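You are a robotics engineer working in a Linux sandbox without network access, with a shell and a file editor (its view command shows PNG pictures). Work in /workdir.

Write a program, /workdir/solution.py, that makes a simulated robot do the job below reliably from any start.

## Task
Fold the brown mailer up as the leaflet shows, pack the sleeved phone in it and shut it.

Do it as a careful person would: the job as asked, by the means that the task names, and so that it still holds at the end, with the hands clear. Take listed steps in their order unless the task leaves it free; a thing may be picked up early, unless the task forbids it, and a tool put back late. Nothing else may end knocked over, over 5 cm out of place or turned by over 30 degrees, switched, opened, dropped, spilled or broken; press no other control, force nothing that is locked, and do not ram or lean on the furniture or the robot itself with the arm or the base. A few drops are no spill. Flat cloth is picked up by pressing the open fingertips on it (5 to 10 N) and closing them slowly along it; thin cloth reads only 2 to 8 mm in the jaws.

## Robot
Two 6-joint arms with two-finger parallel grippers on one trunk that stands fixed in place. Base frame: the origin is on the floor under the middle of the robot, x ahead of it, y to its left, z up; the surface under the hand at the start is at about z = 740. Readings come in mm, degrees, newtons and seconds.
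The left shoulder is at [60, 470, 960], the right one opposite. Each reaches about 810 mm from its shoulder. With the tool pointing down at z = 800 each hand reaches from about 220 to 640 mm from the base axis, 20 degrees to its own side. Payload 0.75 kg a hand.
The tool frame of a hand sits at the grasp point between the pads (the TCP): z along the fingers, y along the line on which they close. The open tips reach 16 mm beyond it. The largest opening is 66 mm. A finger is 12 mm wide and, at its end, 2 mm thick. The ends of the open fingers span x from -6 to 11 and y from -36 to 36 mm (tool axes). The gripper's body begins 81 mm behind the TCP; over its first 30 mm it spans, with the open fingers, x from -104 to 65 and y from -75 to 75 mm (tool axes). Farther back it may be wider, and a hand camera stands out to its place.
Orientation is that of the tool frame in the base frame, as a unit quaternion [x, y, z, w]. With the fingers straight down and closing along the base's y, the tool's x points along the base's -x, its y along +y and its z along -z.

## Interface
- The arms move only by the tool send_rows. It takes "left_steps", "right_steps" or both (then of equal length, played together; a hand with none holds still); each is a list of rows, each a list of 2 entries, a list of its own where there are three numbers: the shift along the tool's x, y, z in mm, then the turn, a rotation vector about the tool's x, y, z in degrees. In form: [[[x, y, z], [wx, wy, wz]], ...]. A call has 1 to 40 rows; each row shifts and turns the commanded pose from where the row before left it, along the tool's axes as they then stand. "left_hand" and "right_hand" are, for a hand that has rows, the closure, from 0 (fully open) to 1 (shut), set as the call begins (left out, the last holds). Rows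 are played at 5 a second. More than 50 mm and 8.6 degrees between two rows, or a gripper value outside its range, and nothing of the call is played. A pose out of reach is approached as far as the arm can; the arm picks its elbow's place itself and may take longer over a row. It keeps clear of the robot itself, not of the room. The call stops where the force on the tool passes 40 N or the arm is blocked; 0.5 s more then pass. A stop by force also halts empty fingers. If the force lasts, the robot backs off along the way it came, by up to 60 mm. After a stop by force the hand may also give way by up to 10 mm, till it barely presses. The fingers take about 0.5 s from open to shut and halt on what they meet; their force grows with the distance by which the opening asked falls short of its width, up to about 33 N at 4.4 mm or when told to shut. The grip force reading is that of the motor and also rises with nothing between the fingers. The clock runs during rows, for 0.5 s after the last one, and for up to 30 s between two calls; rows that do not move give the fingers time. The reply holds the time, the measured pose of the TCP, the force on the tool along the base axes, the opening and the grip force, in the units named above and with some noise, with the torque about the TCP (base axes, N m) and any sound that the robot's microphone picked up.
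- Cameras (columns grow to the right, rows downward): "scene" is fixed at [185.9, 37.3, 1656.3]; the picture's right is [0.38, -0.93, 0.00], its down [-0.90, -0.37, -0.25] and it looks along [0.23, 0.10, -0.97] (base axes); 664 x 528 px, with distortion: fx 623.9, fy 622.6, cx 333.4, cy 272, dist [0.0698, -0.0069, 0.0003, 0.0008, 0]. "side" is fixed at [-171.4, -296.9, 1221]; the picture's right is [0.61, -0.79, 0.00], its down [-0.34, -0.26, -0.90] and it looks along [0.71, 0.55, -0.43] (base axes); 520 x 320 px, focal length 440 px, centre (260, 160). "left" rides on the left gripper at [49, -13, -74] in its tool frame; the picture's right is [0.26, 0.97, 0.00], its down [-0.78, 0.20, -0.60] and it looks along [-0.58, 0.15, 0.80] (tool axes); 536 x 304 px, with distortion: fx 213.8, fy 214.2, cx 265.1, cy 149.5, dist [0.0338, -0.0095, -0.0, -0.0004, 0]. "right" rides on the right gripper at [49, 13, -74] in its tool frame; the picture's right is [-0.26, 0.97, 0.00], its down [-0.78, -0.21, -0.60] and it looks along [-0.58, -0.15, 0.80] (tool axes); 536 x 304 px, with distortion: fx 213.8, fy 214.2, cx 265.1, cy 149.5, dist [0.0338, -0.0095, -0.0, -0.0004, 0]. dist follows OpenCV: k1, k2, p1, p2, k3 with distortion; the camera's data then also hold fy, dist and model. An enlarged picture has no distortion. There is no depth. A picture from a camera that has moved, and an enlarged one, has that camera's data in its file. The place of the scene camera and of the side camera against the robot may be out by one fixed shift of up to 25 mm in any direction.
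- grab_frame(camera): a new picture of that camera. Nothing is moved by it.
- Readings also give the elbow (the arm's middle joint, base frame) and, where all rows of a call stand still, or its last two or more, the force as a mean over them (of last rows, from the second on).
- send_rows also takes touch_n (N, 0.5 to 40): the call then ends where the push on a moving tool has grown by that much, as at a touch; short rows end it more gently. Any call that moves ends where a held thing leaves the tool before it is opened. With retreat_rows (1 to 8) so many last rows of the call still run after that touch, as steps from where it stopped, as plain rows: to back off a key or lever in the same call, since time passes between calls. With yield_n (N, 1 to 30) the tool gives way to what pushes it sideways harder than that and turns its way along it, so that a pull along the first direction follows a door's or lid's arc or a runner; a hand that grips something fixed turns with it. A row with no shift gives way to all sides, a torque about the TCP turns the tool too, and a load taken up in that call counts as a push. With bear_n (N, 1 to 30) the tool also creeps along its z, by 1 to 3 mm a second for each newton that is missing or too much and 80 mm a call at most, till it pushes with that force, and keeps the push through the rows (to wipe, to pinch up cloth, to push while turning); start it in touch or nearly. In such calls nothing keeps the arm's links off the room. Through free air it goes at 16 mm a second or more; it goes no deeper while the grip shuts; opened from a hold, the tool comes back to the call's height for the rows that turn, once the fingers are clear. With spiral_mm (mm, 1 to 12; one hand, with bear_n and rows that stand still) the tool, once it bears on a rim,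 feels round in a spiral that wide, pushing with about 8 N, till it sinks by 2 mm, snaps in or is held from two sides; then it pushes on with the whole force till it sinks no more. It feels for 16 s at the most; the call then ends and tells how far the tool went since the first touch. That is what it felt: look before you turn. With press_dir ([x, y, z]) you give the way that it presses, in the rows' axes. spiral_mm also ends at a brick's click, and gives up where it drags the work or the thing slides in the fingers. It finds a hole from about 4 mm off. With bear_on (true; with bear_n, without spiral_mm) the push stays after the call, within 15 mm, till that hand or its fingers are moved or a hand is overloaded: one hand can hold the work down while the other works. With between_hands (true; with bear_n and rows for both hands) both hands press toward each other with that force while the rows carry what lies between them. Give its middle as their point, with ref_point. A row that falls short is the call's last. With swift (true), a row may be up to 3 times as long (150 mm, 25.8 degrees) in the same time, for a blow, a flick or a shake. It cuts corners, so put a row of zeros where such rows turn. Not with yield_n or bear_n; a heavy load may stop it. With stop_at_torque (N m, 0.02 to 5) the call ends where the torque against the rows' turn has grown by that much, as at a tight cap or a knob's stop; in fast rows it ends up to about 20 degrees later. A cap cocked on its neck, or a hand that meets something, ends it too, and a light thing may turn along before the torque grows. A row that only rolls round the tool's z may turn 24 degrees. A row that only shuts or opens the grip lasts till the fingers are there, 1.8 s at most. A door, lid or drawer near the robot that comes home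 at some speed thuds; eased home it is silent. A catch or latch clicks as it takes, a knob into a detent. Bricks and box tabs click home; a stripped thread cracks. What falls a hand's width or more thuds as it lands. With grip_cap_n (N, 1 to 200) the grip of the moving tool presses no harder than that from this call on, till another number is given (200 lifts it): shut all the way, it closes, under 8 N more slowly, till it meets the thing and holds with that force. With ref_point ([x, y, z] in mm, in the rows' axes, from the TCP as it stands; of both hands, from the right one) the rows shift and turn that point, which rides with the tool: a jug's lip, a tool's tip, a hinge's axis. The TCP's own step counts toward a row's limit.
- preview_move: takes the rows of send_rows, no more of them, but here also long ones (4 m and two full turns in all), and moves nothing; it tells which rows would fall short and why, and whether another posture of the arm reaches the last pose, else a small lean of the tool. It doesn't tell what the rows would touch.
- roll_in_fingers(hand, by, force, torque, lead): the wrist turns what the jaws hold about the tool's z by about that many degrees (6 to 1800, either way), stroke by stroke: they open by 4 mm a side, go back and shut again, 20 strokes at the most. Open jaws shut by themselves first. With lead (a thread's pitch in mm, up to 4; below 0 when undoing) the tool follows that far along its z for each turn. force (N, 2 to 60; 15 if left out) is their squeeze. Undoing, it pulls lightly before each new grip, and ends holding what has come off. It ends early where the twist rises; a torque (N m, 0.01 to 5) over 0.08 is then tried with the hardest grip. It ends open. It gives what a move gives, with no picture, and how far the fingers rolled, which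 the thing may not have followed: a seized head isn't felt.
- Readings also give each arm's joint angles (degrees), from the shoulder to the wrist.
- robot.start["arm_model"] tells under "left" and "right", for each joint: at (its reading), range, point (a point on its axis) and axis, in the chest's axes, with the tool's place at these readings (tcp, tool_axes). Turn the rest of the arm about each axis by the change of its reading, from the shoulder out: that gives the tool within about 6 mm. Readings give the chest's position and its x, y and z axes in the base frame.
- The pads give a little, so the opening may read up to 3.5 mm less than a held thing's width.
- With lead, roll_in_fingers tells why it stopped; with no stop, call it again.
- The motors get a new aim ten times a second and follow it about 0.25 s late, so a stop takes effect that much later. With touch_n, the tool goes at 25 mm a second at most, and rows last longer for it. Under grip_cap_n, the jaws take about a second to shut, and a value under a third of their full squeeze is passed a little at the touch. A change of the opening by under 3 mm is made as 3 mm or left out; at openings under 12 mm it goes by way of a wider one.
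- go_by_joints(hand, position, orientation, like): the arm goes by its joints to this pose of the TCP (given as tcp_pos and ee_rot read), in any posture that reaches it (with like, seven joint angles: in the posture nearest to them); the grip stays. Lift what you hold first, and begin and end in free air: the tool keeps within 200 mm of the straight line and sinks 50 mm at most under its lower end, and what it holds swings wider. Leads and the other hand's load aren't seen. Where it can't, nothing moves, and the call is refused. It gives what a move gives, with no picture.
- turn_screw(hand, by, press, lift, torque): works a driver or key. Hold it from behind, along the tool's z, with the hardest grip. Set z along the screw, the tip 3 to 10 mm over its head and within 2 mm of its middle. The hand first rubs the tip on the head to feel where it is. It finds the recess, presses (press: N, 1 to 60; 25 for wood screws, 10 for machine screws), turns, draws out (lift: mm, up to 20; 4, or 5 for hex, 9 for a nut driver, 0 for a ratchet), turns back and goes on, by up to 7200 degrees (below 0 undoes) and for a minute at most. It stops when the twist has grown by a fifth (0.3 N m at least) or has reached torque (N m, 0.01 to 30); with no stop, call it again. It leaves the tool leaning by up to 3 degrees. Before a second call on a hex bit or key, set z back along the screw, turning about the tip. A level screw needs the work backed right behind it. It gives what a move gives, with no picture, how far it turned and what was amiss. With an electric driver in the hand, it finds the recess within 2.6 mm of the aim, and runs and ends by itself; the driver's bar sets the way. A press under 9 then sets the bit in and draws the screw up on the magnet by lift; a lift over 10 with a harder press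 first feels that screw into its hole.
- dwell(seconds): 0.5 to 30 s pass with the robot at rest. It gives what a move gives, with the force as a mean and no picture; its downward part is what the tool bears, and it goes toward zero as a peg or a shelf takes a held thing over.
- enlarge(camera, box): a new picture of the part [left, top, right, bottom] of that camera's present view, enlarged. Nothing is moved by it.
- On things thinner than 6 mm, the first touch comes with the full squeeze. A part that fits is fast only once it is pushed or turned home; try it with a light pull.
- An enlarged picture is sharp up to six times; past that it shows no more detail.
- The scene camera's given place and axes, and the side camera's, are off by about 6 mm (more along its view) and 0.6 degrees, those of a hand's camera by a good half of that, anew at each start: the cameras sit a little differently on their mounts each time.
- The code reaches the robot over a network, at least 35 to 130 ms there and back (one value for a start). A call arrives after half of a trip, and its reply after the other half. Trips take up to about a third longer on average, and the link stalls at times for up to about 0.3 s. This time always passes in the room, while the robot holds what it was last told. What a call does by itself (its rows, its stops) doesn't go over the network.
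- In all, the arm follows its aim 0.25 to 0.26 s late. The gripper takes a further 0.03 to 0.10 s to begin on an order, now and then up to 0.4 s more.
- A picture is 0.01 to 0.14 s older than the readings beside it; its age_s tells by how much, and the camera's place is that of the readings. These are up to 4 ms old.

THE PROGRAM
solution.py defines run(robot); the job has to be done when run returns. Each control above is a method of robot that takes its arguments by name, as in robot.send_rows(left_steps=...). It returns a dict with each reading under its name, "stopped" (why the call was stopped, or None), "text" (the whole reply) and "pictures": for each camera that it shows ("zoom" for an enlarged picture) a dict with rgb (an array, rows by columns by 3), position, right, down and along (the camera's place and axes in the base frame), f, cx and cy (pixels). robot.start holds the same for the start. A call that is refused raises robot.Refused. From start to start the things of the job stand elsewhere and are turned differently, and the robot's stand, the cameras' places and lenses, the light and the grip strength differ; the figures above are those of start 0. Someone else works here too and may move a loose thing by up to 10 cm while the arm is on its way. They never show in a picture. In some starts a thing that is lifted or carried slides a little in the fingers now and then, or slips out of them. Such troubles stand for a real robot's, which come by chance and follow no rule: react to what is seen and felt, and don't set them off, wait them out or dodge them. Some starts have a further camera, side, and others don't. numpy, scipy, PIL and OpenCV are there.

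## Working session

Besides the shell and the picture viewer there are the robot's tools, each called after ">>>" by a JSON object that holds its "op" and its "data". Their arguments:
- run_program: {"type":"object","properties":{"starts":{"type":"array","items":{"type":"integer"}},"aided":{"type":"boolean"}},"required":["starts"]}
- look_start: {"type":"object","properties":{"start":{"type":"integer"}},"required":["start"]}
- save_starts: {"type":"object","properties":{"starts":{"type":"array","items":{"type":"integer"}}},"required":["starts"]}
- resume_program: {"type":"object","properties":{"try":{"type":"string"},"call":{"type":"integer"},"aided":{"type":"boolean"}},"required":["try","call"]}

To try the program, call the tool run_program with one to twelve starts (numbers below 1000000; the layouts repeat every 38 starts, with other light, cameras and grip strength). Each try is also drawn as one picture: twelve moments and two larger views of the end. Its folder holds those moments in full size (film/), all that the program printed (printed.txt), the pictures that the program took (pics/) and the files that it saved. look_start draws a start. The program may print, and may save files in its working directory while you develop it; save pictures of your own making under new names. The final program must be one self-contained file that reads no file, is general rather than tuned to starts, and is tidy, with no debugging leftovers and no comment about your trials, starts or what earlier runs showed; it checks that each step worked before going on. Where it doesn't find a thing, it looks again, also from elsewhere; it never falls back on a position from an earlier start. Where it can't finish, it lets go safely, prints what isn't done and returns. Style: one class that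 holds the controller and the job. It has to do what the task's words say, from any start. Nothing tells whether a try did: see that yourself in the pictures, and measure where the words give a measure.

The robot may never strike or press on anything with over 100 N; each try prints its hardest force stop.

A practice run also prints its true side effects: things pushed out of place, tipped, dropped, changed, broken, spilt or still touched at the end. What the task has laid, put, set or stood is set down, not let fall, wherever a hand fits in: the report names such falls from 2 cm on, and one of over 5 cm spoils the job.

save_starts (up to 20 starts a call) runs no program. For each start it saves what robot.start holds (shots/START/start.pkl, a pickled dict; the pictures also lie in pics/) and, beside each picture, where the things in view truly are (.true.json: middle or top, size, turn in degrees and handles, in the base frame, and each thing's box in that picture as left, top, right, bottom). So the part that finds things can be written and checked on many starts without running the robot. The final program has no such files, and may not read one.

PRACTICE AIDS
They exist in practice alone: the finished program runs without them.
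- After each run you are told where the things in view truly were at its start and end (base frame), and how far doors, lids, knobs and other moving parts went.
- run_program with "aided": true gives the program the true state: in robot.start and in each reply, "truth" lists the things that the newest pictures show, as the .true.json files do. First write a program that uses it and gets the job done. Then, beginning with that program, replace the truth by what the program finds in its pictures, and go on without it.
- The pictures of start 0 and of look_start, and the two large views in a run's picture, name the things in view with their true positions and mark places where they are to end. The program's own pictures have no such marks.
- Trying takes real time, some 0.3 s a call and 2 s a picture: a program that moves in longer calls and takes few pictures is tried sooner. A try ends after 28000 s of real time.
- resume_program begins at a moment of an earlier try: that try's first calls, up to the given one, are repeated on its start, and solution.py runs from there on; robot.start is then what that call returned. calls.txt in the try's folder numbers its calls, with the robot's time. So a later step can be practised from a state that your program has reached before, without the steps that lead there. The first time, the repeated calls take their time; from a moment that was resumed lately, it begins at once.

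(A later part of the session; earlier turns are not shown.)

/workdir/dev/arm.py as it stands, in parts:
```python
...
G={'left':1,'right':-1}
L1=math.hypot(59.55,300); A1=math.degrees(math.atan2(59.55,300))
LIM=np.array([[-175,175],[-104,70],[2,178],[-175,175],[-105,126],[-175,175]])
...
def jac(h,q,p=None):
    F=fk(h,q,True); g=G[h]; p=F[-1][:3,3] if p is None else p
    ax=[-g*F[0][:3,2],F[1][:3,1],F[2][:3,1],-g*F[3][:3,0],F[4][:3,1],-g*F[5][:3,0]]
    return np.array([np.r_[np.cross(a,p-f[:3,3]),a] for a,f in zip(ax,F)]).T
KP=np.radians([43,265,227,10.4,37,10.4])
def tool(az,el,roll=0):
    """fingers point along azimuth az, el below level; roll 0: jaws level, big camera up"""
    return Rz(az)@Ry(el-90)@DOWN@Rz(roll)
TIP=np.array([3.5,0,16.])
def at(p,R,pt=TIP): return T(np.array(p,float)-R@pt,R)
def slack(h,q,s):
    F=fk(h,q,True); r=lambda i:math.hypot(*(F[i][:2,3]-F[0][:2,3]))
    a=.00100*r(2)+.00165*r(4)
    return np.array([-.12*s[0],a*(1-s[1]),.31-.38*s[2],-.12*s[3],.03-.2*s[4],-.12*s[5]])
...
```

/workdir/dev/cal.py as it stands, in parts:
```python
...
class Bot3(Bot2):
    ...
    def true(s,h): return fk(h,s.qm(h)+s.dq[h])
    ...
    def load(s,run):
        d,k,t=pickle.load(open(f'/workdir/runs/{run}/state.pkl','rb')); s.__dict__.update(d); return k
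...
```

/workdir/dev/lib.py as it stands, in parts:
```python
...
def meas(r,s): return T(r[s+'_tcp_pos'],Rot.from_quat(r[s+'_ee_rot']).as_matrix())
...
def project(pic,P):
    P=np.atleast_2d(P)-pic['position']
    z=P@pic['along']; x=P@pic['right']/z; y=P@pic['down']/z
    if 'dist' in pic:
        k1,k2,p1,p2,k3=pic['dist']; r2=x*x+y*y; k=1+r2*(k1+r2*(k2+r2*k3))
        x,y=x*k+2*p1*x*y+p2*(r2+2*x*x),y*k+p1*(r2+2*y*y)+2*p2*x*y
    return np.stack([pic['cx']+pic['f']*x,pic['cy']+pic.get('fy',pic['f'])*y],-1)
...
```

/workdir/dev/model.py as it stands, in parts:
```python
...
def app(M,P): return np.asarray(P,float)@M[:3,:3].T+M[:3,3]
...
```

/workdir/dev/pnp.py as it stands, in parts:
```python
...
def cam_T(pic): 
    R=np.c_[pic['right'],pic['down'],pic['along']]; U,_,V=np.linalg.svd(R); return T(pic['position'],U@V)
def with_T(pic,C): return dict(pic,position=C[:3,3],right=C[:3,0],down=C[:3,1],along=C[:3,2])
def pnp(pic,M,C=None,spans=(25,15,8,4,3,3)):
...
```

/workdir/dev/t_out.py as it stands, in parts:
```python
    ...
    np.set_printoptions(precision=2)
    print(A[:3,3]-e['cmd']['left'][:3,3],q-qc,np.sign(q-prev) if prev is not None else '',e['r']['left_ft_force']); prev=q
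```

```bash
cd /workdir && ls start0/pics shots/25 shots/25/pics && python3 -c "
import json
d=json.load(open('shots/25/pics/000_scene.true.json'))
print(type(d))
for t in (d if isinstance(d,list) else d.get('things',d)): print(t)
" | cut -c1-400
```

```text
shots/25:
pics
start.pkl

shots/25/pics:
000_left.json
000_left.png
000_left.true.json
000_right.json
000_right.png
000_right.true.json
000_scene.json
000_scene.png
000_scene.true.json
000_side.json
000_side.png
000_side.true.json

start0/pics:
000_left.json
000_left.png
000_right.json
000_right.png
000_scene.json
000_scene.png
000_side.json
000_side.png
<class 'dict'>
{'name': 'brown mailer', 'centre': [374.0, 25.0, 741.0], 'size': [186.0, 108.0, 3.0], 'yaw': -91.0, 'tilt': 0, 'foot_top_z': [740.0, 743.0], 'box': [278, 185, 357, 293]}
{'name': 'sleeved phone', 'centre': [375.0, -280.0, 756.0], 'size': [56.0, 126.0, 24.0], 'yaw': -137.0, 'tilt': 0, 'foot_top_z': [744.0, 768.0], 'box': [345, 369, 413, 431]}
{'name': 'brown mailer inside', 'top': [378.0, 25.0, 743.0], 'size': [142.0, 81.0], 'yaw': -91.0}
{'name': 'brown mailer right inner wall', 'centre': [370.0, -142.0, 741.0], 'handles': [[370.0, -156.0, 741.0]], 'moves': 'turns', 'axis': [-1.0, 0.02, 0.0], 'pivot': [371.0, -120.0, 741.0], 'now': 0.0, 'shut_open': [90.0, 0.0]}
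{'name': 'brown mailer right wall top', 'centre': [371.0, -117.0, 741.0], 'moves': 'turns', 'axis': [-1.0, 0.02, 0.0], 'pivot': [371.0, -113.0, 741.0], 'now': 0.0, 'shut_open': [90.0, 0.0]}
{'name': 'blue parts tray', 'centre': [375.0, -280.0, 745.0], 'size': [130.0, 190.0, 11.0], 'yaw': -137.0, 'tilt': 0, 'foot_top_z': [740.0, 751.0], 'box': [333, 368, 439, 463]}
{'name': 'brown mailer right outer wall', 'centre': [371.0, -91.0, 741.0], 'moves': 'turns', 'axis': [-1.0, 0.02, 0.0], 'pivot': [372.0, -68.0, 741.0], 'now': 0.0, 'shut_open': [90.0, 0.0], 'box': [305, 284, 341, 307]}
{'name': 'brown mailer right front ear', 'centre': [296.0, -86.0, 741.0], 'handles': [[300.0, -105.0, 741.0]], 'moves': 'turns', 'axis': [-1.0, 0.02, 0.0], 'pivot': [295.0, -63.0, 741.0], 'now': -0.0, 'shut_open': [90.0, 0.0], 'box': [281, 291, 307, 321]}
{'name': 'brown mailer right back ear', 'centre': [446.0, -90.0, 741.0], 'handles': [[442.0, -108.0, 741.0]], 'moves': 'turns', 'axis': [-1.0, 0.02, 0.0], 'pivot': [449.0, -67.0, 741.0], 'now': 0.0, 'shut_open': [90.0, 0.0]}
{'name': 'brown mailer front wall', 'centre': [298.0, 27.0, 741.0], 'moves': 'turns', 'axis': [0.02, 1.0, 0.0], 'pivot': [320.0, 26.0, 741.0], 'now': 0.0, 'shut_open': [90.0, 0.0], 'box': [256, 200, 304, 298]}
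{'name': 'brown mailer left front ear', 'centre': [301.0, 140.0, 741.0], 'handles': [[306.0, 159.0, 741.0]], 'moves': 'turns', 'axis': [1.0, -0.02, 0.0], 'pivot': [299.0, 117.0, 741.0], 'now': -0.0, 'shut_open': [90.0, 0.0], 'box': [254, 178, 277, 206]}
{'name': 'brown mailer left outer wall', 'centre': [377.0, 141.0, 741.0], 'moves': 'turns', 'axis': [1.0, -0.02, 0.0], 'pivot': [376.0, 118.0, 741.0], 'now': 0.0, 'shut_open': [90.0, 0.0], 'box': [272, 164, 334, 200]}
{'name': 'brown mailer left wall top', 'centre': [377.0, 167.0, 741.0], 'moves': 'turns', 'axis': [1.0, -0.02, 0.0], 'pivot': [377.0, 163.0, 741.0], 'now': 0.0, 'shut_open': [90.0, 0.0], 'box': [273, 162, 326, 178]}
{'name': 'brown mailer right lid wing', 'centre': [525.0, -76.0, 741.0], 'handles': [[537.0, -89.0, 741.0]], 'moves': 'turns', 'axis': [-1.0, 0.02, 0.0], 'pivot': [522.0, -60.0, 741.0], 'now': 0.0, 'shut_open': [90.0, 0.0], 'box': [399, 251, 436, 276]}
{'name': 'brown mailer left inner wall', 'centre': [378.0, 192.0, 741.0], 'handles': [[378.0, 206.0, 741.0]], 'moves': 'turns', 'axis': [1.0, -0.02, 0.0], 'pivot': [377.0, 170.0, 741.0], 'now': 0.0, 'shut_open': [90.0, 0.0], 'box': [269, 142, 325, 175]}
{'name': 'brown mailer back wall', 'centre': [451.0, 23.0, 741.0], 'moves': 'turns', 'axis': [-0.02, -1.0, 0.0], 'pivot': [428.0, 24.0, 741.0], 'now': -0.0, 'shut_open': [90.0, 0.0], 'box': [334, 181, 376, 259]}
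```

View /workdir/leaf.png

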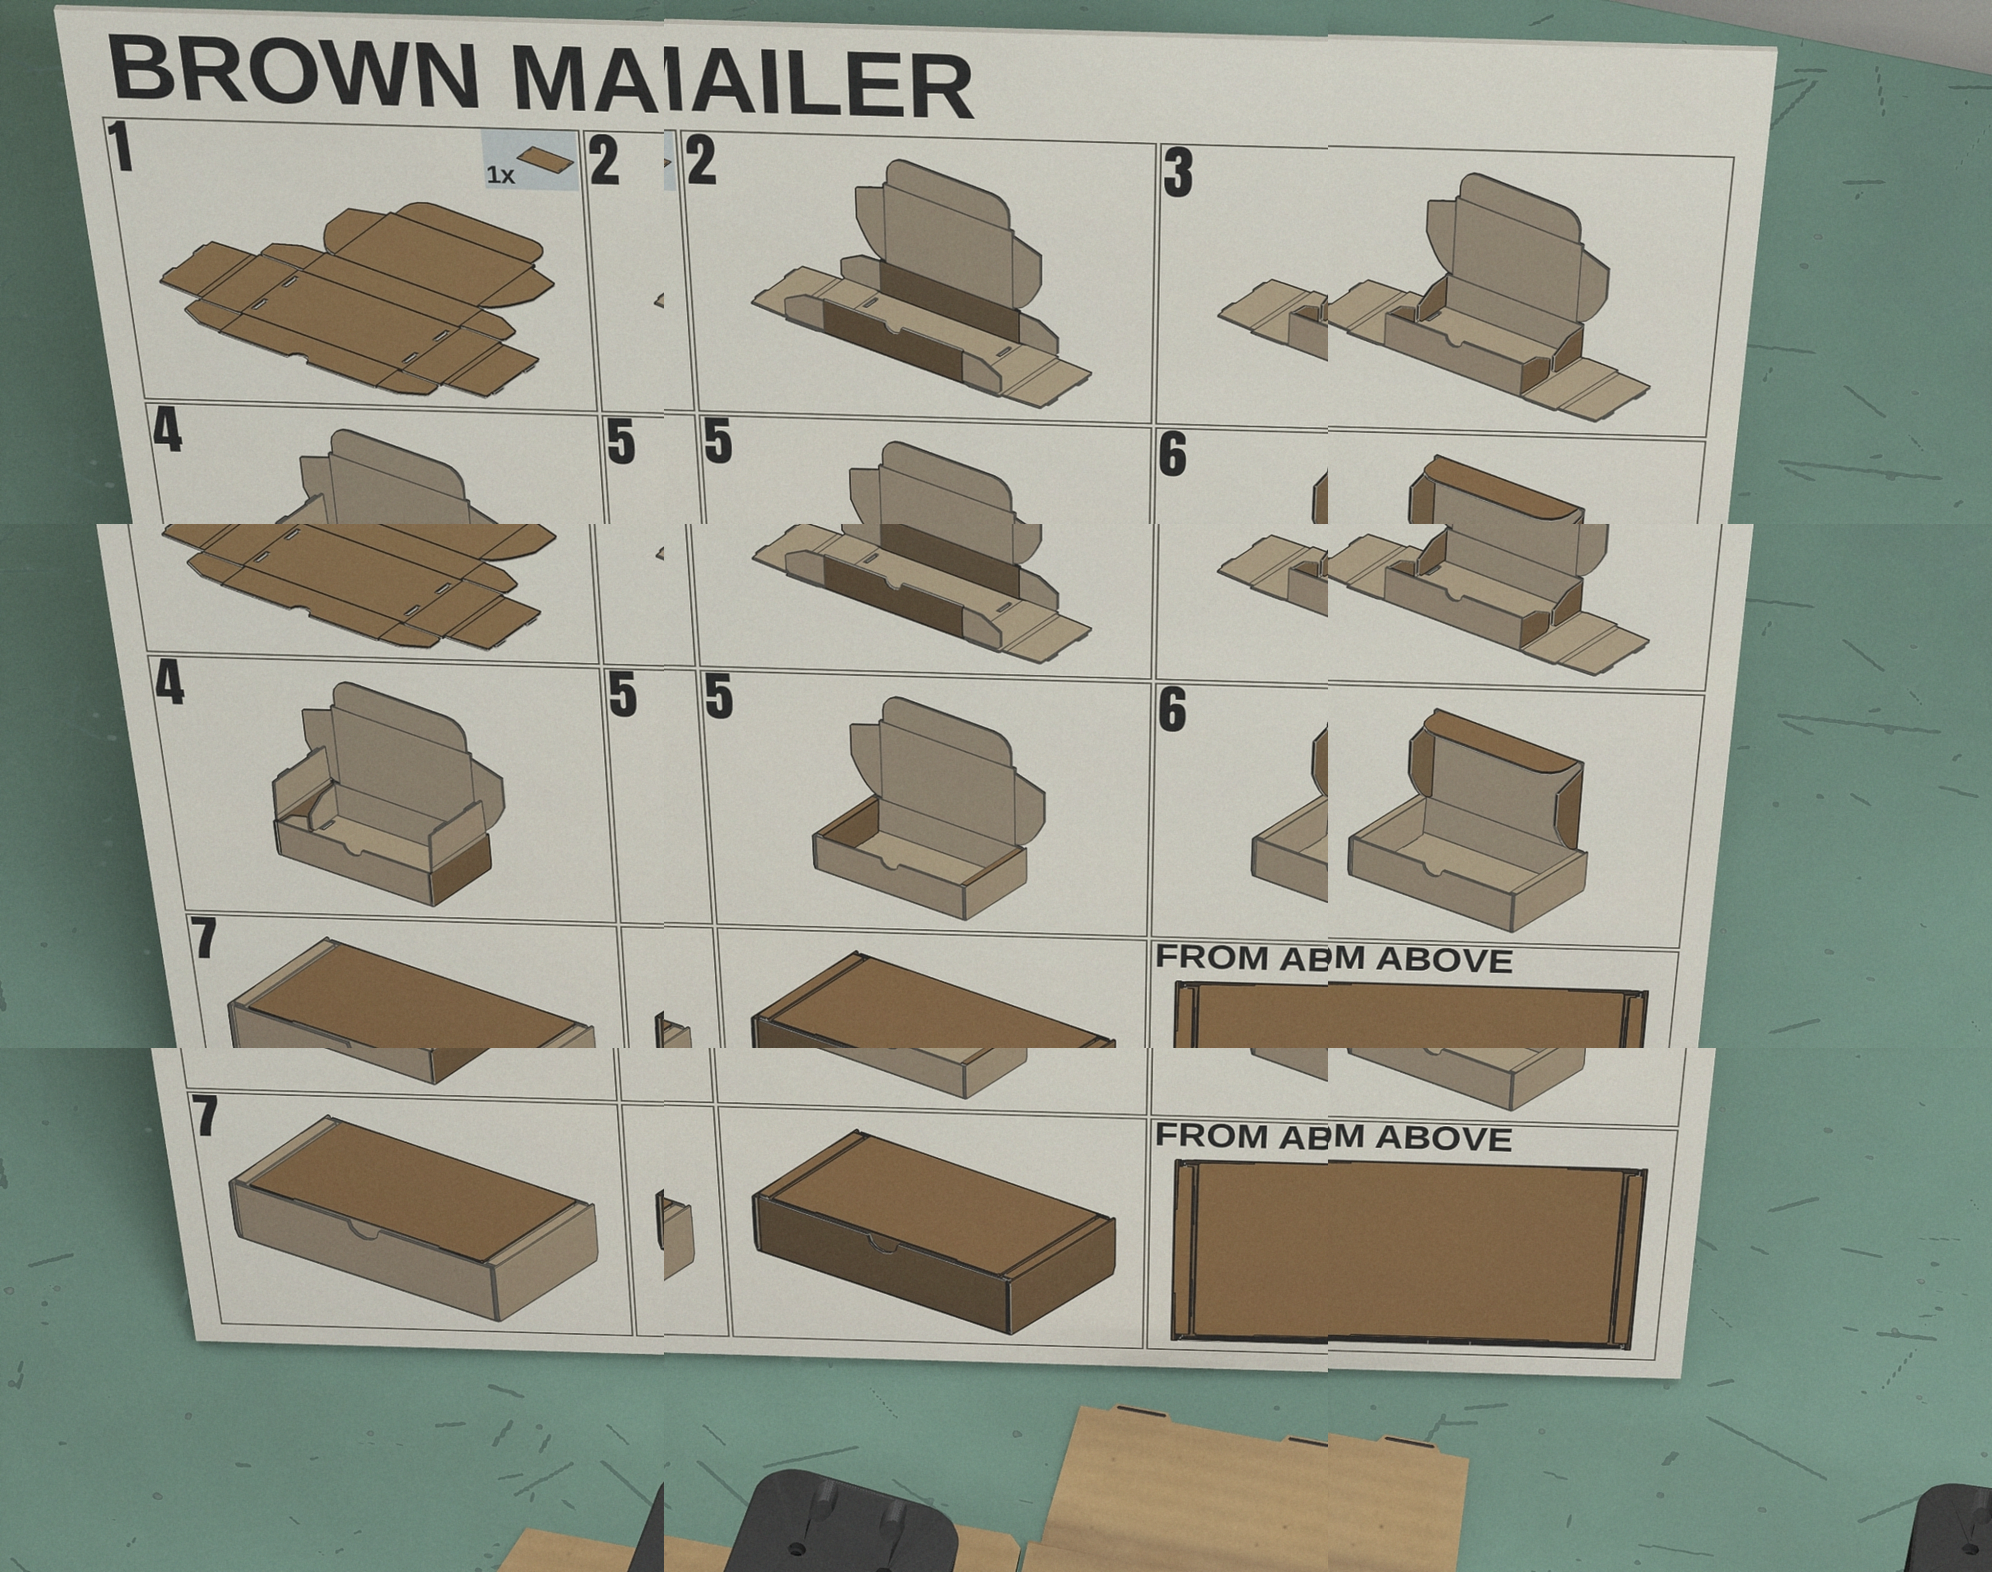

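View /workdir/m0.png

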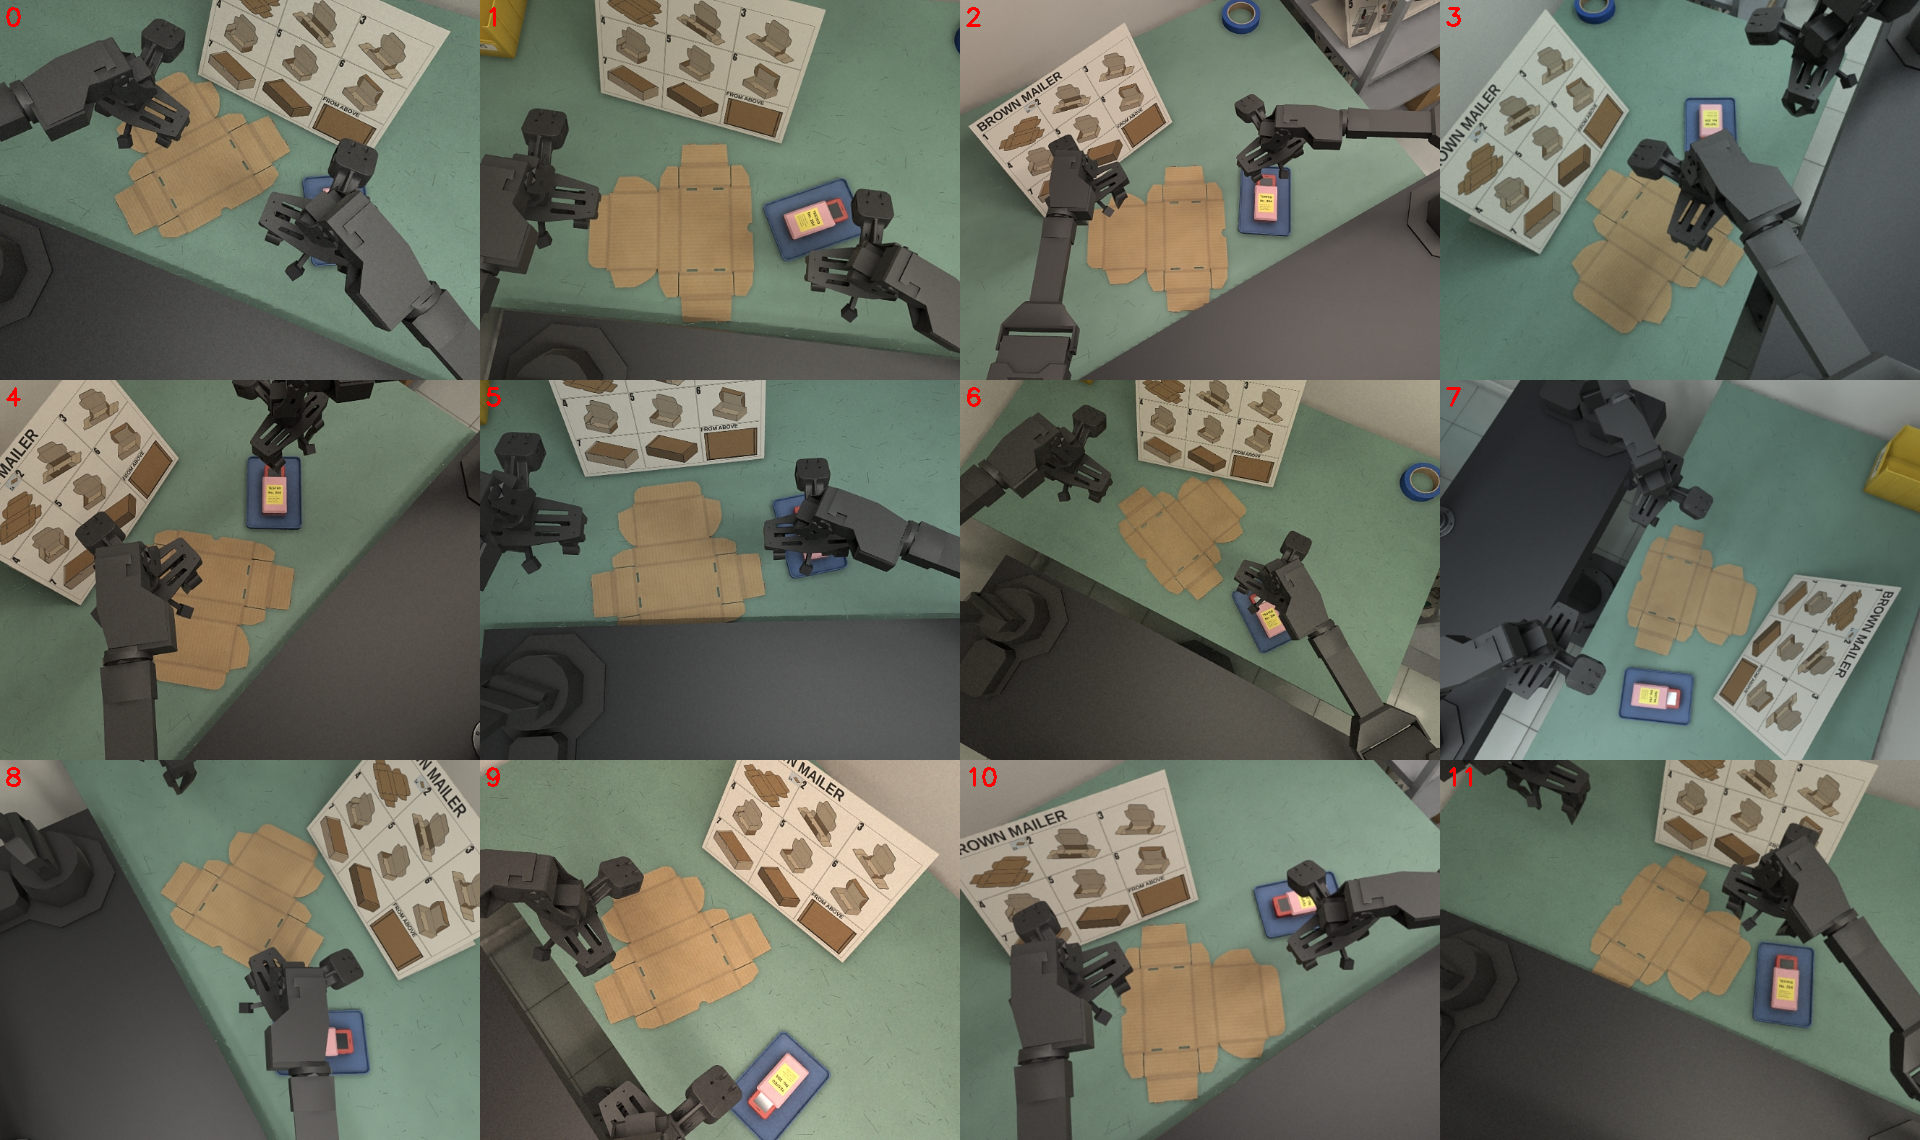

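```bash
cd /workdir && cat > dev/core.py <<'EOF'
from pnp import *
from arm import G,L1,A1,LIM,jac,KP,tool,TIP,at,slack,unit,aim,sind,cosd
from scipy.optimize import least_squares
XC={'left':T([48.7,-12.85,-73.7],rv([-31.14,-23.96,72.43])),'right':T([48.7,12.85,-73.7],rv([-25.67,-33.37,100.79]))}
class Short(Exception): pass
def iks(h,M):
    g=G[h]; w=M[:3,3]-199.7*M[:3,2]-[60,470*g,960]; r=math.hypot(w[0],w[1]); d=math.hypot(r,w[2])
    c=(L1*L1+d*d-300**2)/(2*L1*d)
    if c>1: raise Short(f'{h} out of reach {d:.0f}')
    q1=-g*math.degrees(math.atan2(w[1],w[0])); up=math.atan2(w[2],r)+math.acos(c)
    q2=90-math.degrees(up)-A1; q3=90-q2-math.degrees(math.atan2(w[2]-L1*math.sin(up),r-L1*math.cos(up)))
    R=(Rz(-g*q1)@Ry(q2+q3-90)).T@M[:3,:3]@Ry(-90)
    b=math.degrees(math.acos(np.clip(R[0,0],-1,1))); a=math.degrees(math.atan2(R[1,0],-R[2,0])); c=math.degrees(math.atan2(R[0,1],R[0,2]))
    wrap=lambda x:(x+180)%360-180
    return [np.array([q1,q2,q3,wrap(-g*a+k),b*(1 if k==0 else -1),wrap(-g*c+k)]) for k in (0,180)]
def near(h,M,q0): return min(iks(h,M),key=lambda q:abs(q-q0).sum())
def within(q,m=0): return (q>LIM[:,0]+m).all() and (q<LIM[:,1]-m).all()
def closure(w): return 1-w/66
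def look_pose(h,target,az,el,roll,dist):
    R=tool(az,el,roll); X=XC[h]
    return T(np.array(target)-dist*R@X[:3,2]-R@X[:3,3],R)
NAMES={'front wall':'front','back wall':'back','lid':'lid','tuck flap':'tuck'}
for a,b in (('left ','L'),('right ','R')):
    NAMES.update({a+k:v+b for k,v in {'outer wall':'outer','wall top':'top','inner wall':'inner','front ear':'fear','back ear':'bear','lid wing':'wing'}.items()})
def lerp(A,B,mm=20,deg=6,n=1):
    w=vr(B[:3,:3]@A[:3,:3].T); a=app(A,TIP); d=app(B,TIP)-a
    n=max(n,math.ceil(np.linalg.norm(d)/mm),math.ceil(np.linalg.norm(w)/deg))
    return [at(a+d*k/n,rv(w*k/n)@A[:3,:3]) for k in range(1,n+1)]
class Core:
    def __init__(s,robot):
        s.robot=robot; s.r=robot.start; s.cmd={h:meas(s.r,h) for h in SIDES}; s.truth={}; s.note(s.r)
        s.dq={h:np.zeros(6) for h in SIDES}; s.X=dict(XC); s.views=[]
        s.q={h:s.qm(h) for h in SIDES}; s.dir={h:np.zeros(6) for h in SIDES}; s.force={h:np.zeros(3) for h in SIDES}
        s.bias={h:np.zeros(6) for h in SIDES}; s.cams=dict(s.r['pictures']); s.log=[]
    def note(s,r):
        for t in r.get('truth',[]): s.truth[t['name']]=t
    def qm(s,h): return near(h,meas(s.r,h),q6(s.r,h))+s.dq[h]
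    def want(s,h): return fk(h,s.q[h])
    def true(s,h): return fk(h,s.qm(h))
    def tip(s,h,pt=TIP): return app(s.true(h),pt)
    def solve(s,h,poses):
        q=s.q[h]; out=[]
        for M in poses:
            n=near(h,M,q)
            if not within(n) or abs(n-q).max()>60: raise Short(f'{h} limit {q} {n}')
            out.append(n); q=n
        return out
    def run(s,qs,grip={},force={},**kw):
        n=max(len(p) for p in qs.values()); C={}
        for h,p in qs.items():
            p=list(p)+[p[-1]]*(n-len(p)); F0=s.force[h]; F1=np.array(force.get(h,F0),float); C[h]=[s.cmd[h]]
            for i,q in enumerate(p):
                s.dir[h]=np.clip(s.dir[h]+(q-s.q[h])/.04,-1,1); s.q[h]=q; F=F0+(F1-F0)*min(1,(i+1)/min(n,3))
                C[h].append(fk(h,q-s.dq[h]-slack(h,q,s.dir[h])-s.bias[h]+jac(h,q,app(fk(h,q),TIP))[:3].T@F/1000/KP))
            s.force[h]=F1
        rows={h:[] for h in qs}
        for i in range(n):
            D={h:inv(C[h][i])@C[h][i+1] for h in qs}
            k=max(max(1,math.ceil(np.linalg.norm(d[:3,3])/49),math.ceil(np.linalg.norm(vr(d[:3,:3]))/8.5)) for d in D.values())
            for h,d in D.items():
                w=vr(d[:3,:3])/k
                rows[h]+=[[(rv(w*j).T@d[:3,3]/k).tolist(),w.tolist()] for j in range(k)]
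        for i in range(0,len(rows[h]),40):
            s.r=r=s.robot.send_rows(**{h+'_steps':rows[h][i:i+40] for h in qs},**{h+'_hand':closure(w) for h,w in grip.items()},**kw)
            odd={k:v for k,v in r.items() if not k.startswith(('left_','right_','chest')) and k not in('time_s','text','pictures','stopped','truth')}
            if odd: print('!!',odd)
            if r['stopped'] or any('reach' in k for k in odd):
                print('STOPPED',r['stopped'],[r[h+'_ft_force'] for h in SIDES])
                for h in SIDES: s.sync(h)
                return r
        for h in qs: s.cmd[h]=C[h][-1]
        return r
    def sync(s,h): s.cmd[h]=meas(s.r,h); s.q[h]=s.qm(h); s.force[h]=np.zeros(3)
    def follow(s,paths,grip={},force={},hold=0,**kw):
        return s.run({h:s.solve(h,list(p)+[p[-1]]*hold) for h,p in paths.items()},grip,force,**kw)
    def mv(s,mm=20,deg=6,hold=1,grip={},force={},**tg):
        return s.follow({h:lerp(s.want(h),M,mm,deg) for h,M in tg.items()},grip,force,hold)
    def swing(s,grip={},hold=1,**tg):
        qs={}
        for h,M in tg.items():
            q=M if M.ndim==1 else min((q for q in iks(h,M) if within(q)),key=lambda q:abs(q-s.q[h]).sum())
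            n=max(1,math.ceil(abs(q-s.q[h]).max()/6)); qs[h]=[s.q[h]+(q-s.q[h])*k/n for k in range(1,n+1)]+[q]*hold
        return s.run(qs,grip)
    def rest(s,h,n=3,grip=None,force=None):
        return s.run({h:[s.q[h]]*n},{} if grip is None else {h:grip},{} if force is None else {h:force})
    def fix(s,pic,h):
        if h not in SIDES: return pic
        q=near(h,cam_T(pic)@inv(XC[h]),q6(s.r,h)); return dict(with_T(pic,fk(h,q+s.dq[h])@s.X[h]),q=q)
    def shot(s,h):
        r=s.robot.grab_frame(camera=h); s.note(r); return s.fix(r['pictures'][h],h)
    def zoom(s,h,box):
        r=s.robot.enlarge(camera=h,box=[int(b) for b in box]); s.note(r); return r['pictures']['zoom']
    def zoom_at(s,P,mm,cam='scene'):
        pic=s.cams[cam]; H,W=pic['rgb'].shape[:2]; u,v=project(pic,P)[0]; h=mm/2*pic['f']/((np.array(P)-pic['position'])@pic['along']); w=h*W/H
        return s.zoom(cam,[max(0,u-w),max(0,v-h),min(W,u+w),min(H,v+h)])
    def ang(s,*cams):
        s.truth={}
        for c in cams: s.shot(c)
        return {NAMES[k[13:]]:t['now'] for k,t in s.truth.items() if k[13:] in NAMES and abs(t['now'])>.25}
    def box(s):
        m=s.truth['brown mailer']; return T([*m['centre'][:2],740],Rz(m['yaw']))
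    def view(s,h,M):
        pic=s.shot(h); C,n,res=pnp(pic,M)
        if n>50: s.views.append((h,pic['q'],inv(M)@C))
        return n,round(res,2)
    def adjust(s,M,prior=(30,30,5)):
        def f(x):
            r=[]; Mb=M@T([x[24],x[25],0],Rz(x[26]))
            for h,q,C in s.views:
                y=x[:12] if h=='left' else x[12:24]
                Cm=fk(h,q+y[:6])@XC[h]@T(y[6:9],rv(y[9:])); Ct=Mb@C
                r+=list(app(Ct,[0,0,110])-app(Cm,[0,0,110]))+list(vr(Ct[:3,:3]@Cm[:3,:3].T)*2)
            return np.r_[r,.4*x/np.array(([.5,.7,.7,2,2,2]+[2.5]*3+[.3]*3)*2+list(prior))]
        o=least_squares(f,np.zeros(27)); x=o.x; print('cal',o.fun[:-27].std().round(2),np.round(x,2).tolist())
        for h,y in (('left',x[:12]),('right',x[12:24])):
            s.q[h]=s.q[h]+y[:6]-s.dq[h]; s.dq[h]=y[:6]; s.X[h]=XC[h]@T(y[6:9],rv(y[9:]))
        return M@T([x[24],x[25],0],Rz(x[26]))
    def dump(s,name='state',**k):
        pickle.dump((dict((a,v) for a,v in s.__dict__.items() if a not in('robot','log','r')),k),open(name+'.pkl','wb')); print('dump',name,'at',s.r['time_s'])
    def load(s,run,name='state'):
        import glob
        d,k=pickle.load(open(glob.glob(f'/workdir/runs/{run}*/{name}.pkl')[0],'rb')); s.__dict__.update(d); return k
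EOF
cat > dev/t_v.py <<'EOF'
from core import *
M=T([374,25,740],Rz(-91)); P=lambda x,y,z:app(M,[x,y,z])
for h in SIDES:
    g=G[h]
    for x,y,az,el,roll,d in [(60,60,40,90,0,190),(60,20,50,85,70,190),(70,20,90,65,40,180),(90,20,100,65,-30,190),(60,0,0,70,0,180),(70,40,60,60,-70,190),(50,20,50,90,-110,190),(50,20,50,65,110,190)]:
        v=look_pose(h,P(-g*x,y,0),-g*az,el,g*roll,d)
        try: print(h,app(v,TIP),iks(h,v)[0])
        except Short as e: print(e)
EOF
cd dev && python3 t_v.py
```

```text
left [375.4 112.9 802.8] [48.5 35.2 85.4  0.  59.5  8.5]
left [409.8 152.5 799.3] [ 42.3  31.5  93.1   0.9  50.4 -78.2]
left [421.6 167.  766.7] [  30.8   32.6  103.9   37.8   36.3 -128.7]
left [362.2 191.3 776.8] [ 31.   25.4 115.3  40.8  37.2 -71.5]
left [301.3  70.3 771.5] [ 66.9  33.2  99.5 -27.7  42.7  86.6]
left [339.4  93.6 791. ] [ 51.   23.5 117.4  25.8  10.4  36.7]
left [376.7  10.8 802.8] [ 55.1  50.4  56.4   0.   73.2 115.1]
left [432.3 132.7 799.8] [  40.9   27.4  105.5   10.    22.7 -127.5]
right [373.2 -65.  802.8] [52.2 41.5 73.5  0.  65.  12.2]
right [ 407.7 -103.3  799.3] [ 46.8  36.9  83.1   0.3  55.  -73.4]
right [ 419.2 -117.7  766.7] [  36.4   35.9   97.1   34.7   36.7 -119.8]
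right [ 359.  -142.   776.8] [ 37.3  28.5 109.1  38.8  36.8 -63. ]
right [299.1 -20.3 771.4] [ 69.4  39.8  86.3 -25.   49.4  85.1]
right [336.9 -45.  791. ] [ 55.6  28.3 108.3   9.3  13.7  57.2]
right [375.   38.5 802.8] [ 57.9  64.9  28.    0.   87.1 117.9]
right [430.6 -83.4 799.8] [  45.8   32.    96.8    4.    26.3 -117.3]
```

```bash
cd /workdir && cat > solution.py <<'EOF'
import sys; sys.path.insert(0,'/workdir/dev')
from core import *
def run(robot):
    b=Core(robot); M=b.box(); P=lambda x,y,z:app(M,[x,y,z])
    park={h:T([300,G[h]*330,960],tool(-G[h]*40,75)) for h in SIDES}
    b.mv(**park,mm=40)
    for h in SIDES:
        g=G[h]
        for x,y,az,el,roll,d in [(60,60,40,90,0,200),(70,20,50,85,-90,200),(60,0,0,70,0,200),(70,40,60,65,-50,200),(90,20,100,65,-30,200),(70,20,90,65,40,200),(50,20,50,70,110,200)]:
            b.swing(**{h:look_pose(h,P(-g*x,y,0),-g*az,el,g*roll,d)},hold=3); print(b.view(h,M),end=' ')
        b.swing(**{h:park[h]})
    M=b.adjust(M,(.3,.3,.3))
    print(M[:3,3],vr(M[:3,:3]))
    b.dump(M=M,park=park)
EOF
```

```text
(no output)
```

>>> {"op": "run_program", "data": {"starts": [25], "aided": true}}

```text
start 25: the program ran to its end; ended at 61 s after 31 calls; force stops 0; side effects: none; picture: runs/013_start25/film.png
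truly, at the start (base frame, mm): brown mailer middle [374.0, 25.0, 741.0], turned -91.0 degrees; sleeved phone middle [375.0, -280.0, 756.0], turned -137.0 degrees; brown mailer inside top [378.0, 25.0, 743.0], turned -91.0 degrees; brown mailer right inner wall middle [370.0, -142.0, 741.0], turned to 0.0 degrees (shut 90.0, open 0.0); brown mailer right wall top middle [371.0, -117.0, 741.0], turned to 0.0 degrees (shut 90.0, open 0.0); blue parts tray middle [375.0, -280.0, 745.0], turned -137.0 degrees; brown mailer right outer wall middle [371.0, -91.0, 741.0], turned to 0.0 degrees (shut 90.0, open 0.0); brown mailer right front ear middle [296.0, -86.0, 741.0], turned to -0.0 degrees (shut 90.0, open 0.0); brown mailer right back ear middle [446.0, -90.0, 741.0], turned to 0.0 degrees (shut 90.0, open 0.0); brown mailer front wall middle [298.0, 27.0, 741.0], turned to 0.0 degrees (shut 90.0, open 0.0); brown mailer left front ear middle [301.0, 140.0, 741.0], turned to -0.0 degrees (shut 90.0, open 0.0); brown mailer left outer wall middle [377.0, 141.0, 741.0], turned to 0.0 degrees (shut 90.0, open 0.0); brown mailer left wall top middle [377.0, 167.0, 741.0], turned to 0.0 degrees (shut 90.0, open 0.0); brown mailer right lid wing middle [525.0, -76.0, 741.0], turned to 0.0 degrees (shut 90.0, open 0.0); brown mailer left inner wall middle [378.0, 192.0, 741.0], turned to 0.0 degrees (shut 90.0, open 0.0); brown mailer back wall middle [451.0, 23.0, 741.0], turned to -0.0 degrees (shut 90.0, open 0.0)
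truly, at the end (base frame, mm): brown mailer middle [374.0, 25.0, 741.0], turned -91.0 degrees; sleeved phone middle [375.0, -280.0, 756.0], turned -137.0 degrees; brown mailer inside top [378.0, 25.0, 743.0], turned -91.0 degrees; blue parts tray middle [375.0, -280.0, 745.0], turned -137.0 degrees; brown mailer left inner wall middle [378.0, 192.0, 741.0], turned to 0.0 degrees (shut 90.0, open 0.0); brown mailer left wall top middle [377.0, 167.0, 741.0], turned to 0.0 degrees (shut 90.0, open 0.0); brown mailer left front ear middle [301.0, 140.0, 741.0], turned to -0.0 degrees (shut 90.0, open 0.0); brown mailer right inner wall middle [370.0, -142.0, 741.0], turned to 0.0 degrees (shut 90.0, open 0.0); brown mailer left outer wall middle [377.0, 141.0, 741.0], turned to 0.0 degrees (shut 90.0, open 0.0); brown mailer right wall top middle [371.0, -117.0, 741.0], turned to 0.0 degrees (shut 90.0, open 0.0); brown mailer right front ear middle [296.0, -86.0, 741.0], turned to -0.0 degrees (shut 90.0, open 0.0); brown mailer left back ear middle [452.0, 136.0, 741.0], turned to 0.0 degrees (shut 90.0, open 0.0); brown mailer right outer wall middle [371.0, -91.0, 741.0], turned to 0.0 degrees (shut 90.0, open 0.0); brown mailer right back ear middle [446.0, -90.0, 741.0], turned to 0.0 degrees (shut 90.0, open 0.0); brown mailer front wall middle [298.0, 27.0, 741.0], turned to 0.0 degrees (shut 90.0, open 0.0); brown mailer left lid wing middle [530.0, 119.0, 741.0], turned to 0.0 degrees (shut 90.0, open 0.0)
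truly, parts that move: brown mailer right inner wall turns from 90 (shut) to 0 (open) degrees: 0 at the start, 0 to 0 on the way, 0 at the end; brown mailer right wall top turns from 90 (shut) to 0 (open) degrees: 0 at the start, 0 to 0 on the way, 0 at the end; brown mailer right outer wall turns from 90 (shut) to 0 (open) degrees: 0 at the start, 0 to 0 on the way, 0 at the end; brown mailer right front ear turns from 90 (shut) to 0 (open) degrees: -0 at the start, -0 to -0 on the way, -0 at the end; brown mailer right back ear turns from 90 (shut) to 0 (open) degrees: 0 at the start, 0 to 0 on the way, 0 at the end; brown mailer front wall turns from 90 (shut) to 0 (open) degrees: 0 at the start, 0 to 0 on the way, 0 at the end; brown mailer left front ear turns from 90 (shut) to 0 (open) degrees: -0 at the start, -0 to -0 on the way, -0 at the end; brown mailer left outer wall turns from 90 (shut) to 0 (open) degrees: 0 at the start, 0 to 0 on the way, 0 at the end
!! {"left joints allow a turn about the tool's z of": [160.0, -190.0], "right joints allow a turn about the tool's z of": [190.0, -160.0]}
!! {"left joints allow a turn about the tool's z of": [180.0, -160.0]}
(190, np.float64(0.11)) !! {"left joints allow a turn about the tool's z of": [270.0, -80.0]}
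(168, np.float64(0.15)) !! {"left joints allow a turn about the tool's z of": [260.0, -80.0]}
(185, np.float64(0.21)) !! {"left joints allow a turn about the tool's z of": [200.0, -150.0]}
(195, np.float64(0.09)) !! {"left joints allow a turn about the tool's z of": [100.0, -240.0]}
(246, np.float64(0.14)) !! {"left joints allow a turn about the tool's z of": [40.0, -300.0]}
(250, np.float64(0.15)) !! {"left joints allow a turn about the tool's z of": [50.0, -300.0]}
(230, np.float64(0.12)) !! {"left joints allow a turn about the tool's z of": [160.0, -190.0]}
!! {"right joints allow a turn about the tool's z of": [160.0, -180.0]}
(208, np.float64(0.18)) !! {"right joints allow a turn about the tool's z of": [70.0, -270.0]}
(190, np.float64(0.19)) !! {"right joints allow a turn about the tool's z of": [80.0, -260.0]}
(209, np.float64(0.17)) !! {"right joints allow a turn about the tool's z of": [130.0, -210.0]}
(209, np.float64(0.1)) !! {"right joints allow a turn about the tool's z of": [240.0, -110.0]}
(250, np.float64(0.14)) !! {"right joints allow a turn about the tool's z of": [290.0, -50.0]}
(309, np.float64(0.14)) !! {"right joints allow a turn about the tool's z of": [290.0, -60.0]}
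(239, np.float64(0.12)) !! {"right joints allow a turn about the tool's z of": [190.0, -160.0]}
cal 0.56 [0.45, 0.99, -1.13, -3.39, 2.0, 0.78, -1.18, -0.87, 1.71, 0.28, 0.18, 0.13, -0.58, -0.51, 0.17, 2.83, -0.15, 0.85, 1.2, 1.07, -0.26, 0.17, 0.08, 0.07, -0.9, -0.59, -0.15]
[373.4  25.9 740. ] [ -0.   -0.  -91.2]
dump state at 60.7
```

```bash
cd /workdir && sed -i "s/odd={k:v for k,v in r.items() if not k.startswith(('left_','right_','chest'))/odd={k:v for k,v in r.items() if not k.startswith(('left_','right_','chest','left joints allow','right joints allow'))/" dev/core.py && cat >> dev/core.py <<'EOF'
def fing(g,w=66,x=3.5): return np.array([x,g*w/2,16.])
EOF
cat > solution.py <<'EOF'
import sys; sys.path.insert(0,'/workdir/dev')
from core import *
def run(robot):
    b=Core(robot); k=b.load('013'); M=k['M']; P=lambda x,y,z:app(M,[x,y,z]); D=lambda *v:M[:3,:3]@np.array(v,float); Mi=inv(M)
    Rr=aim(D(-.45,.2,-.9),x=D(-1,-1,0)); 
    be=15; Rl=aim(D(sind(be),0,-cosd(be)),x=D(0,-1,0)); f=fing(1)
    print('left y axis',Mi[:3,:3]@Rl[:,1],iks('left',at(P(-190,0,0),Rl,f))[0],iks('right',at(P(0,0,0),Rr))[0])
    def rep(t,cams=()):
        print(t,'L',app(Mi,b.tip('left',fing(1,b.r['left_opening']))),b.r['left_ft_force']@M[:3,:3],'R',app(Mi,b.tip('right')),b.r['right_ft_force']@M[:3,:3],b.ang(*cams))
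    b.swing(left=at(P(-190.5,0,40),Rl,f),right=at(P(-20,0,40),Rr),grip={'right':0})
    b.mv(left=at(P(-190.5,0,6),Rl,f),right=at(P(-20,0,8),Rr),mm=10); rep('above')
    b.mv(left=at(P(-190.5,0,-1),Rl,f),right=at(P(-20,0,2),Rr),mm=2,hold=3); rep('down')
    b.rest('right',4,force=[0,0,-15]); rep('press',['left'])
    b.mv(left=at(P(-190.5,0,1),Rl,f)); rep('ease')
    b.mv(left=at(P(-182,0,1),Rl,f),mm=2); rep('preload',['left'])
    for th in (4,8,14,20,28,36,45,55):
        r=47+47-6; c=np.array([-116-0.,0]); 
        x=-120-(67.3-5.5)*cosd(th); z=1+(67.3-5.5)*sind(th)
        b.mv(left=at(P(x,0,z),Rl,f),mm=2); rep(th,['left'])
    b.mv(left=at(P(x-25,0,z-10),Rl,f),mm=5); rep('away',['left'])
    robot.dwell(seconds=5); rep('later',['left','scene'])
EOF
```

```text
(no output)
```

>>> {"op": "resume_program", "data": {"try": "013_start25", "call": 31, "aided": true}}

```text
start 25: the program ran to its end; ended at 95 s after 29 calls; force stops 0; side effects: return box is still touched; picture: runs/014_start25/film.png
truly, at the start (base frame, mm): brown mailer middle [374.0, 25.0, 741.0], turned -91.0 degrees; sleeved phone middle [375.0, -280.0, 756.0], turned -137.0 degrees; brown mailer inside top [378.0, 25.0, 743.0], turned -91.0 degrees; brown mailer right inner wall middle [370.0, -142.0, 741.0], turned to 0.0 degrees (shut 90.0, open 0.0); brown mailer right wall top middle [371.0, -117.0, 741.0], turned to 0.0 degrees (shut 90.0, open 0.0); blue parts tray middle [375.0, -280.0, 745.0], turned -137.0 degrees; brown mailer right outer wall middle [371.0, -91.0, 741.0], turned to 0.0 degrees (shut 90.0, open 0.0); brown mailer right front ear middle [296.0, -86.0, 741.0], turned to -0.0 degrees (shut 90.0, open 0.0); brown mailer right back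 ear middle [446.0, -90.0, 741.0], turned to 0.0 degrees (shut 90.0, open 0.0); brown mailer front wall middle [298.0, 27.0, 741.0], turned to 0.0 degrees (shut 90.0, open 0.0); brown mailer left front ear middle [301.0, 140.0, 741.0], turned to -0.0 degrees (shut 90.0, open 0.0); brown mailer left outer wall middle [377.0, 141.0, 741.0], turned to 0.0 degrees (shut 90.0, open 0.0); brown mailer left wall top middle [377.0, 167.0, 741.0], turned to 0.0 degrees (shut 90.0, open 0.0); brown mailer right lid wing middle [525.0, -76.0, 741.0], turned to 0.0 degrees (shut 90.0, open 0.0); brown mailer left inner wall middle [378.0, 192.0, 741.0], turned to 0.0 degrees (shut 90.0, open 0.0); brown mailer back wall middle [451.0, 23.0, 741.0], turned to -0.0 degrees (shut 90.0, open 0.0)
truly, at the end (base frame, mm): brown mailer middle [373.0, 23.0, 741.0], turned -91.0 degrees; sleeved phone middle [375.0, -280.0, 756.0], turned -137.0 degrees; brown mailer inside top [377.0, 23.0, 743.0], turned -91.0 degrees; brown mailer left wall top middle [376.0, 165.0, 742.0], turned to -0.0 degrees (shut 90.0, open 0.0); brown mailer left inner wall middle [377.0, 191.0, 742.0], turned to -0.0 degrees (shut 90.0, open 0.0); brown mailer left outer wall middle [375.0, 139.0, 742.0], turned to 0.0 degrees (shut 90.0, open 0.0); brown mailer back wall middle [450.0, 22.0, 742.0], turned to 0.0 degrees (shut 90.0, open 0.0); brown mailer front wall middle [297.0, 25.0, 742.0], turned to 0.1 degrees (shut 90.0, open 0.0); brown mailer left back ear middle [451.0, 135.0, 742.0], turned to 0.0 degrees (shut 90.0, open 0.0); brown mailer left front ear middle [300.0, 138.0, 742.0], turned to 0.0 degrees (shut 90.0, open 0.0); brown mailer right outer wall middle [370.0, -93.0, 742.0], turned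 to 0.0 degrees (shut 90.0, open 0.0); brown mailer right back ear middle [446.0, -91.0, 742.0], turned to 0.0 degrees (shut 90.0, open 0.0); brown mailer right front ear middle [295.0, -88.0, 742.0], turned to 0.0 degrees (shut 90.0, open 0.0); brown mailer lid middle [524.0, 20.0, 742.0], turned to -0.0 degrees (shut 90.0, open 0.0); brown mailer right wall top middle [370.0, -118.0, 742.0], turned to -0.0 degrees (shut 90.0, open 0.0); brown mailer left lid wing middle [528.0, 118.0, 742.0], turned to -0.0 degrees (shut 90.0, open 0.0)
truly, parts that move: brown mailer right inner wall turns from 90 (shut) to 0 (open) degrees: 0 at the start, 0 to 0 on the way, 0 at the end; brown mailer right wall top turns from 90 (shut) to 0 (open) degrees: 0 at the start, 0 to 0 on the way, -0 at the end; brown mailer right outer wall turns from 90 (shut) to 0 (open) degrees: 0 at the start, 0 to 0 on the way, 0 at the end; brown mailer right front ear turns from 90 (shut) to 0 (open) degrees: -0 at the start, -0 to -0 on the way, 0 at the end; brown mailer right back ear turns from 90 (shut) to 0 (open) degrees: 0 at the start, 0 to 0 on the way, 0 at the end; brown mailer front wall turns from 90 (shut) to 0 (open) degrees: 0 at the start, 0 to 0.1 on the way, 0.1 at the end; brown mailer left front ear turns from 90 (shut) to 0 (open) degrees: -0 at the start, -0 to -0 on the way, 0 at the end; brown mailer left outer wall turns from 90 (shut) to 0 (open) degrees: 0 at the start, 0 to 0 on the way, 0 at the end
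left y axis [-1.   0.  -0.3] [ 35.6  30.6 109.8  23.   33.1  15.9] [55.8 46.  85.  12.2 21.1 89.2]
above L [-184.5    1.5   11.3] [1.4 1.9 2.5] R [-21.7   3.9  15. ] [ 6.  -3.   2.3] {}
down L [-184.4    1.1    4.4] [-0.   0.7  1.8] R [-22.8   3.1   9.2] [ 6.4 -3.9  3.4] {}
press L [-184.7    0.7    4.1] [1.  0.6 2.1] R [-19.8   1.9   4.6] [-2.9  2.4 12.7] {}
ease L [-187.    -0.3    4.4] [ 1.1  4.4 -3.5] R [-19.8   1.9   4.6] [-3.6  0.9 13.5] {}
preload L [-177.3    0.     6. ] [-4.3 -4.7  1.6] R [-19.7   1.9   4.6] [-3.5  2.5 13.6] {}
4 L [-177.2    1.5    9.6] [-0.2 -0.1 -3.8] R [-19.7   1.9   4.6] [-3.2  1.5 13.1] {}
8 L [-177.     1.3   12.7] [-0.1 -0.6 -4.2] R [-19.7   1.9   4.6] [-3.6  1.6 12.6] {}
14 L [-176.4    1.2   18.8] [-1.2 -1.1 -3.8] R [-19.7   1.9   4.6] [-3.9  2.4 13. ] {}
20 L [-175.2    1.3   25. ] [-1.3 -0.4 -4.2] R [-19.6   1.9   4.6] [-3.8  1.8 14.6] {}
28 L [-170.9    0.4   33.4] [-0.2 -1.7 -3.6] R [-19.6   1.7   4.6] [-3.8  1.8 13.7] {}
36 L [-166.5    0.6   40.5] [-0.7 -1.4 -4. ] R [-19.6   1.7   4.6] [-3.7  1.5 13.6] {}
45 L [-161.3    0.7   47.8] [-2.5 -1.4 -3.8] R [-19.5   1.7   4.6] [-3.4  2.5 14.1] {}
55 L [-152.4    0.7   55.7] [-0.5 -2.2 -4.2] R [-19.5   1.7   4.6] [-2.4  2.7 13.1] {}
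away L [-176.     2.    44.8] [ 4.1  5.9 -2.3] R [-19.4   1.7   4.6] [-3.4  2.3 13.8] {}
later L [-176.     2.    44.8] [ 4.1  5.9 -2.3] R [-19.4   1.7   4.6] [-3.4  2.3 13.8] {}
```

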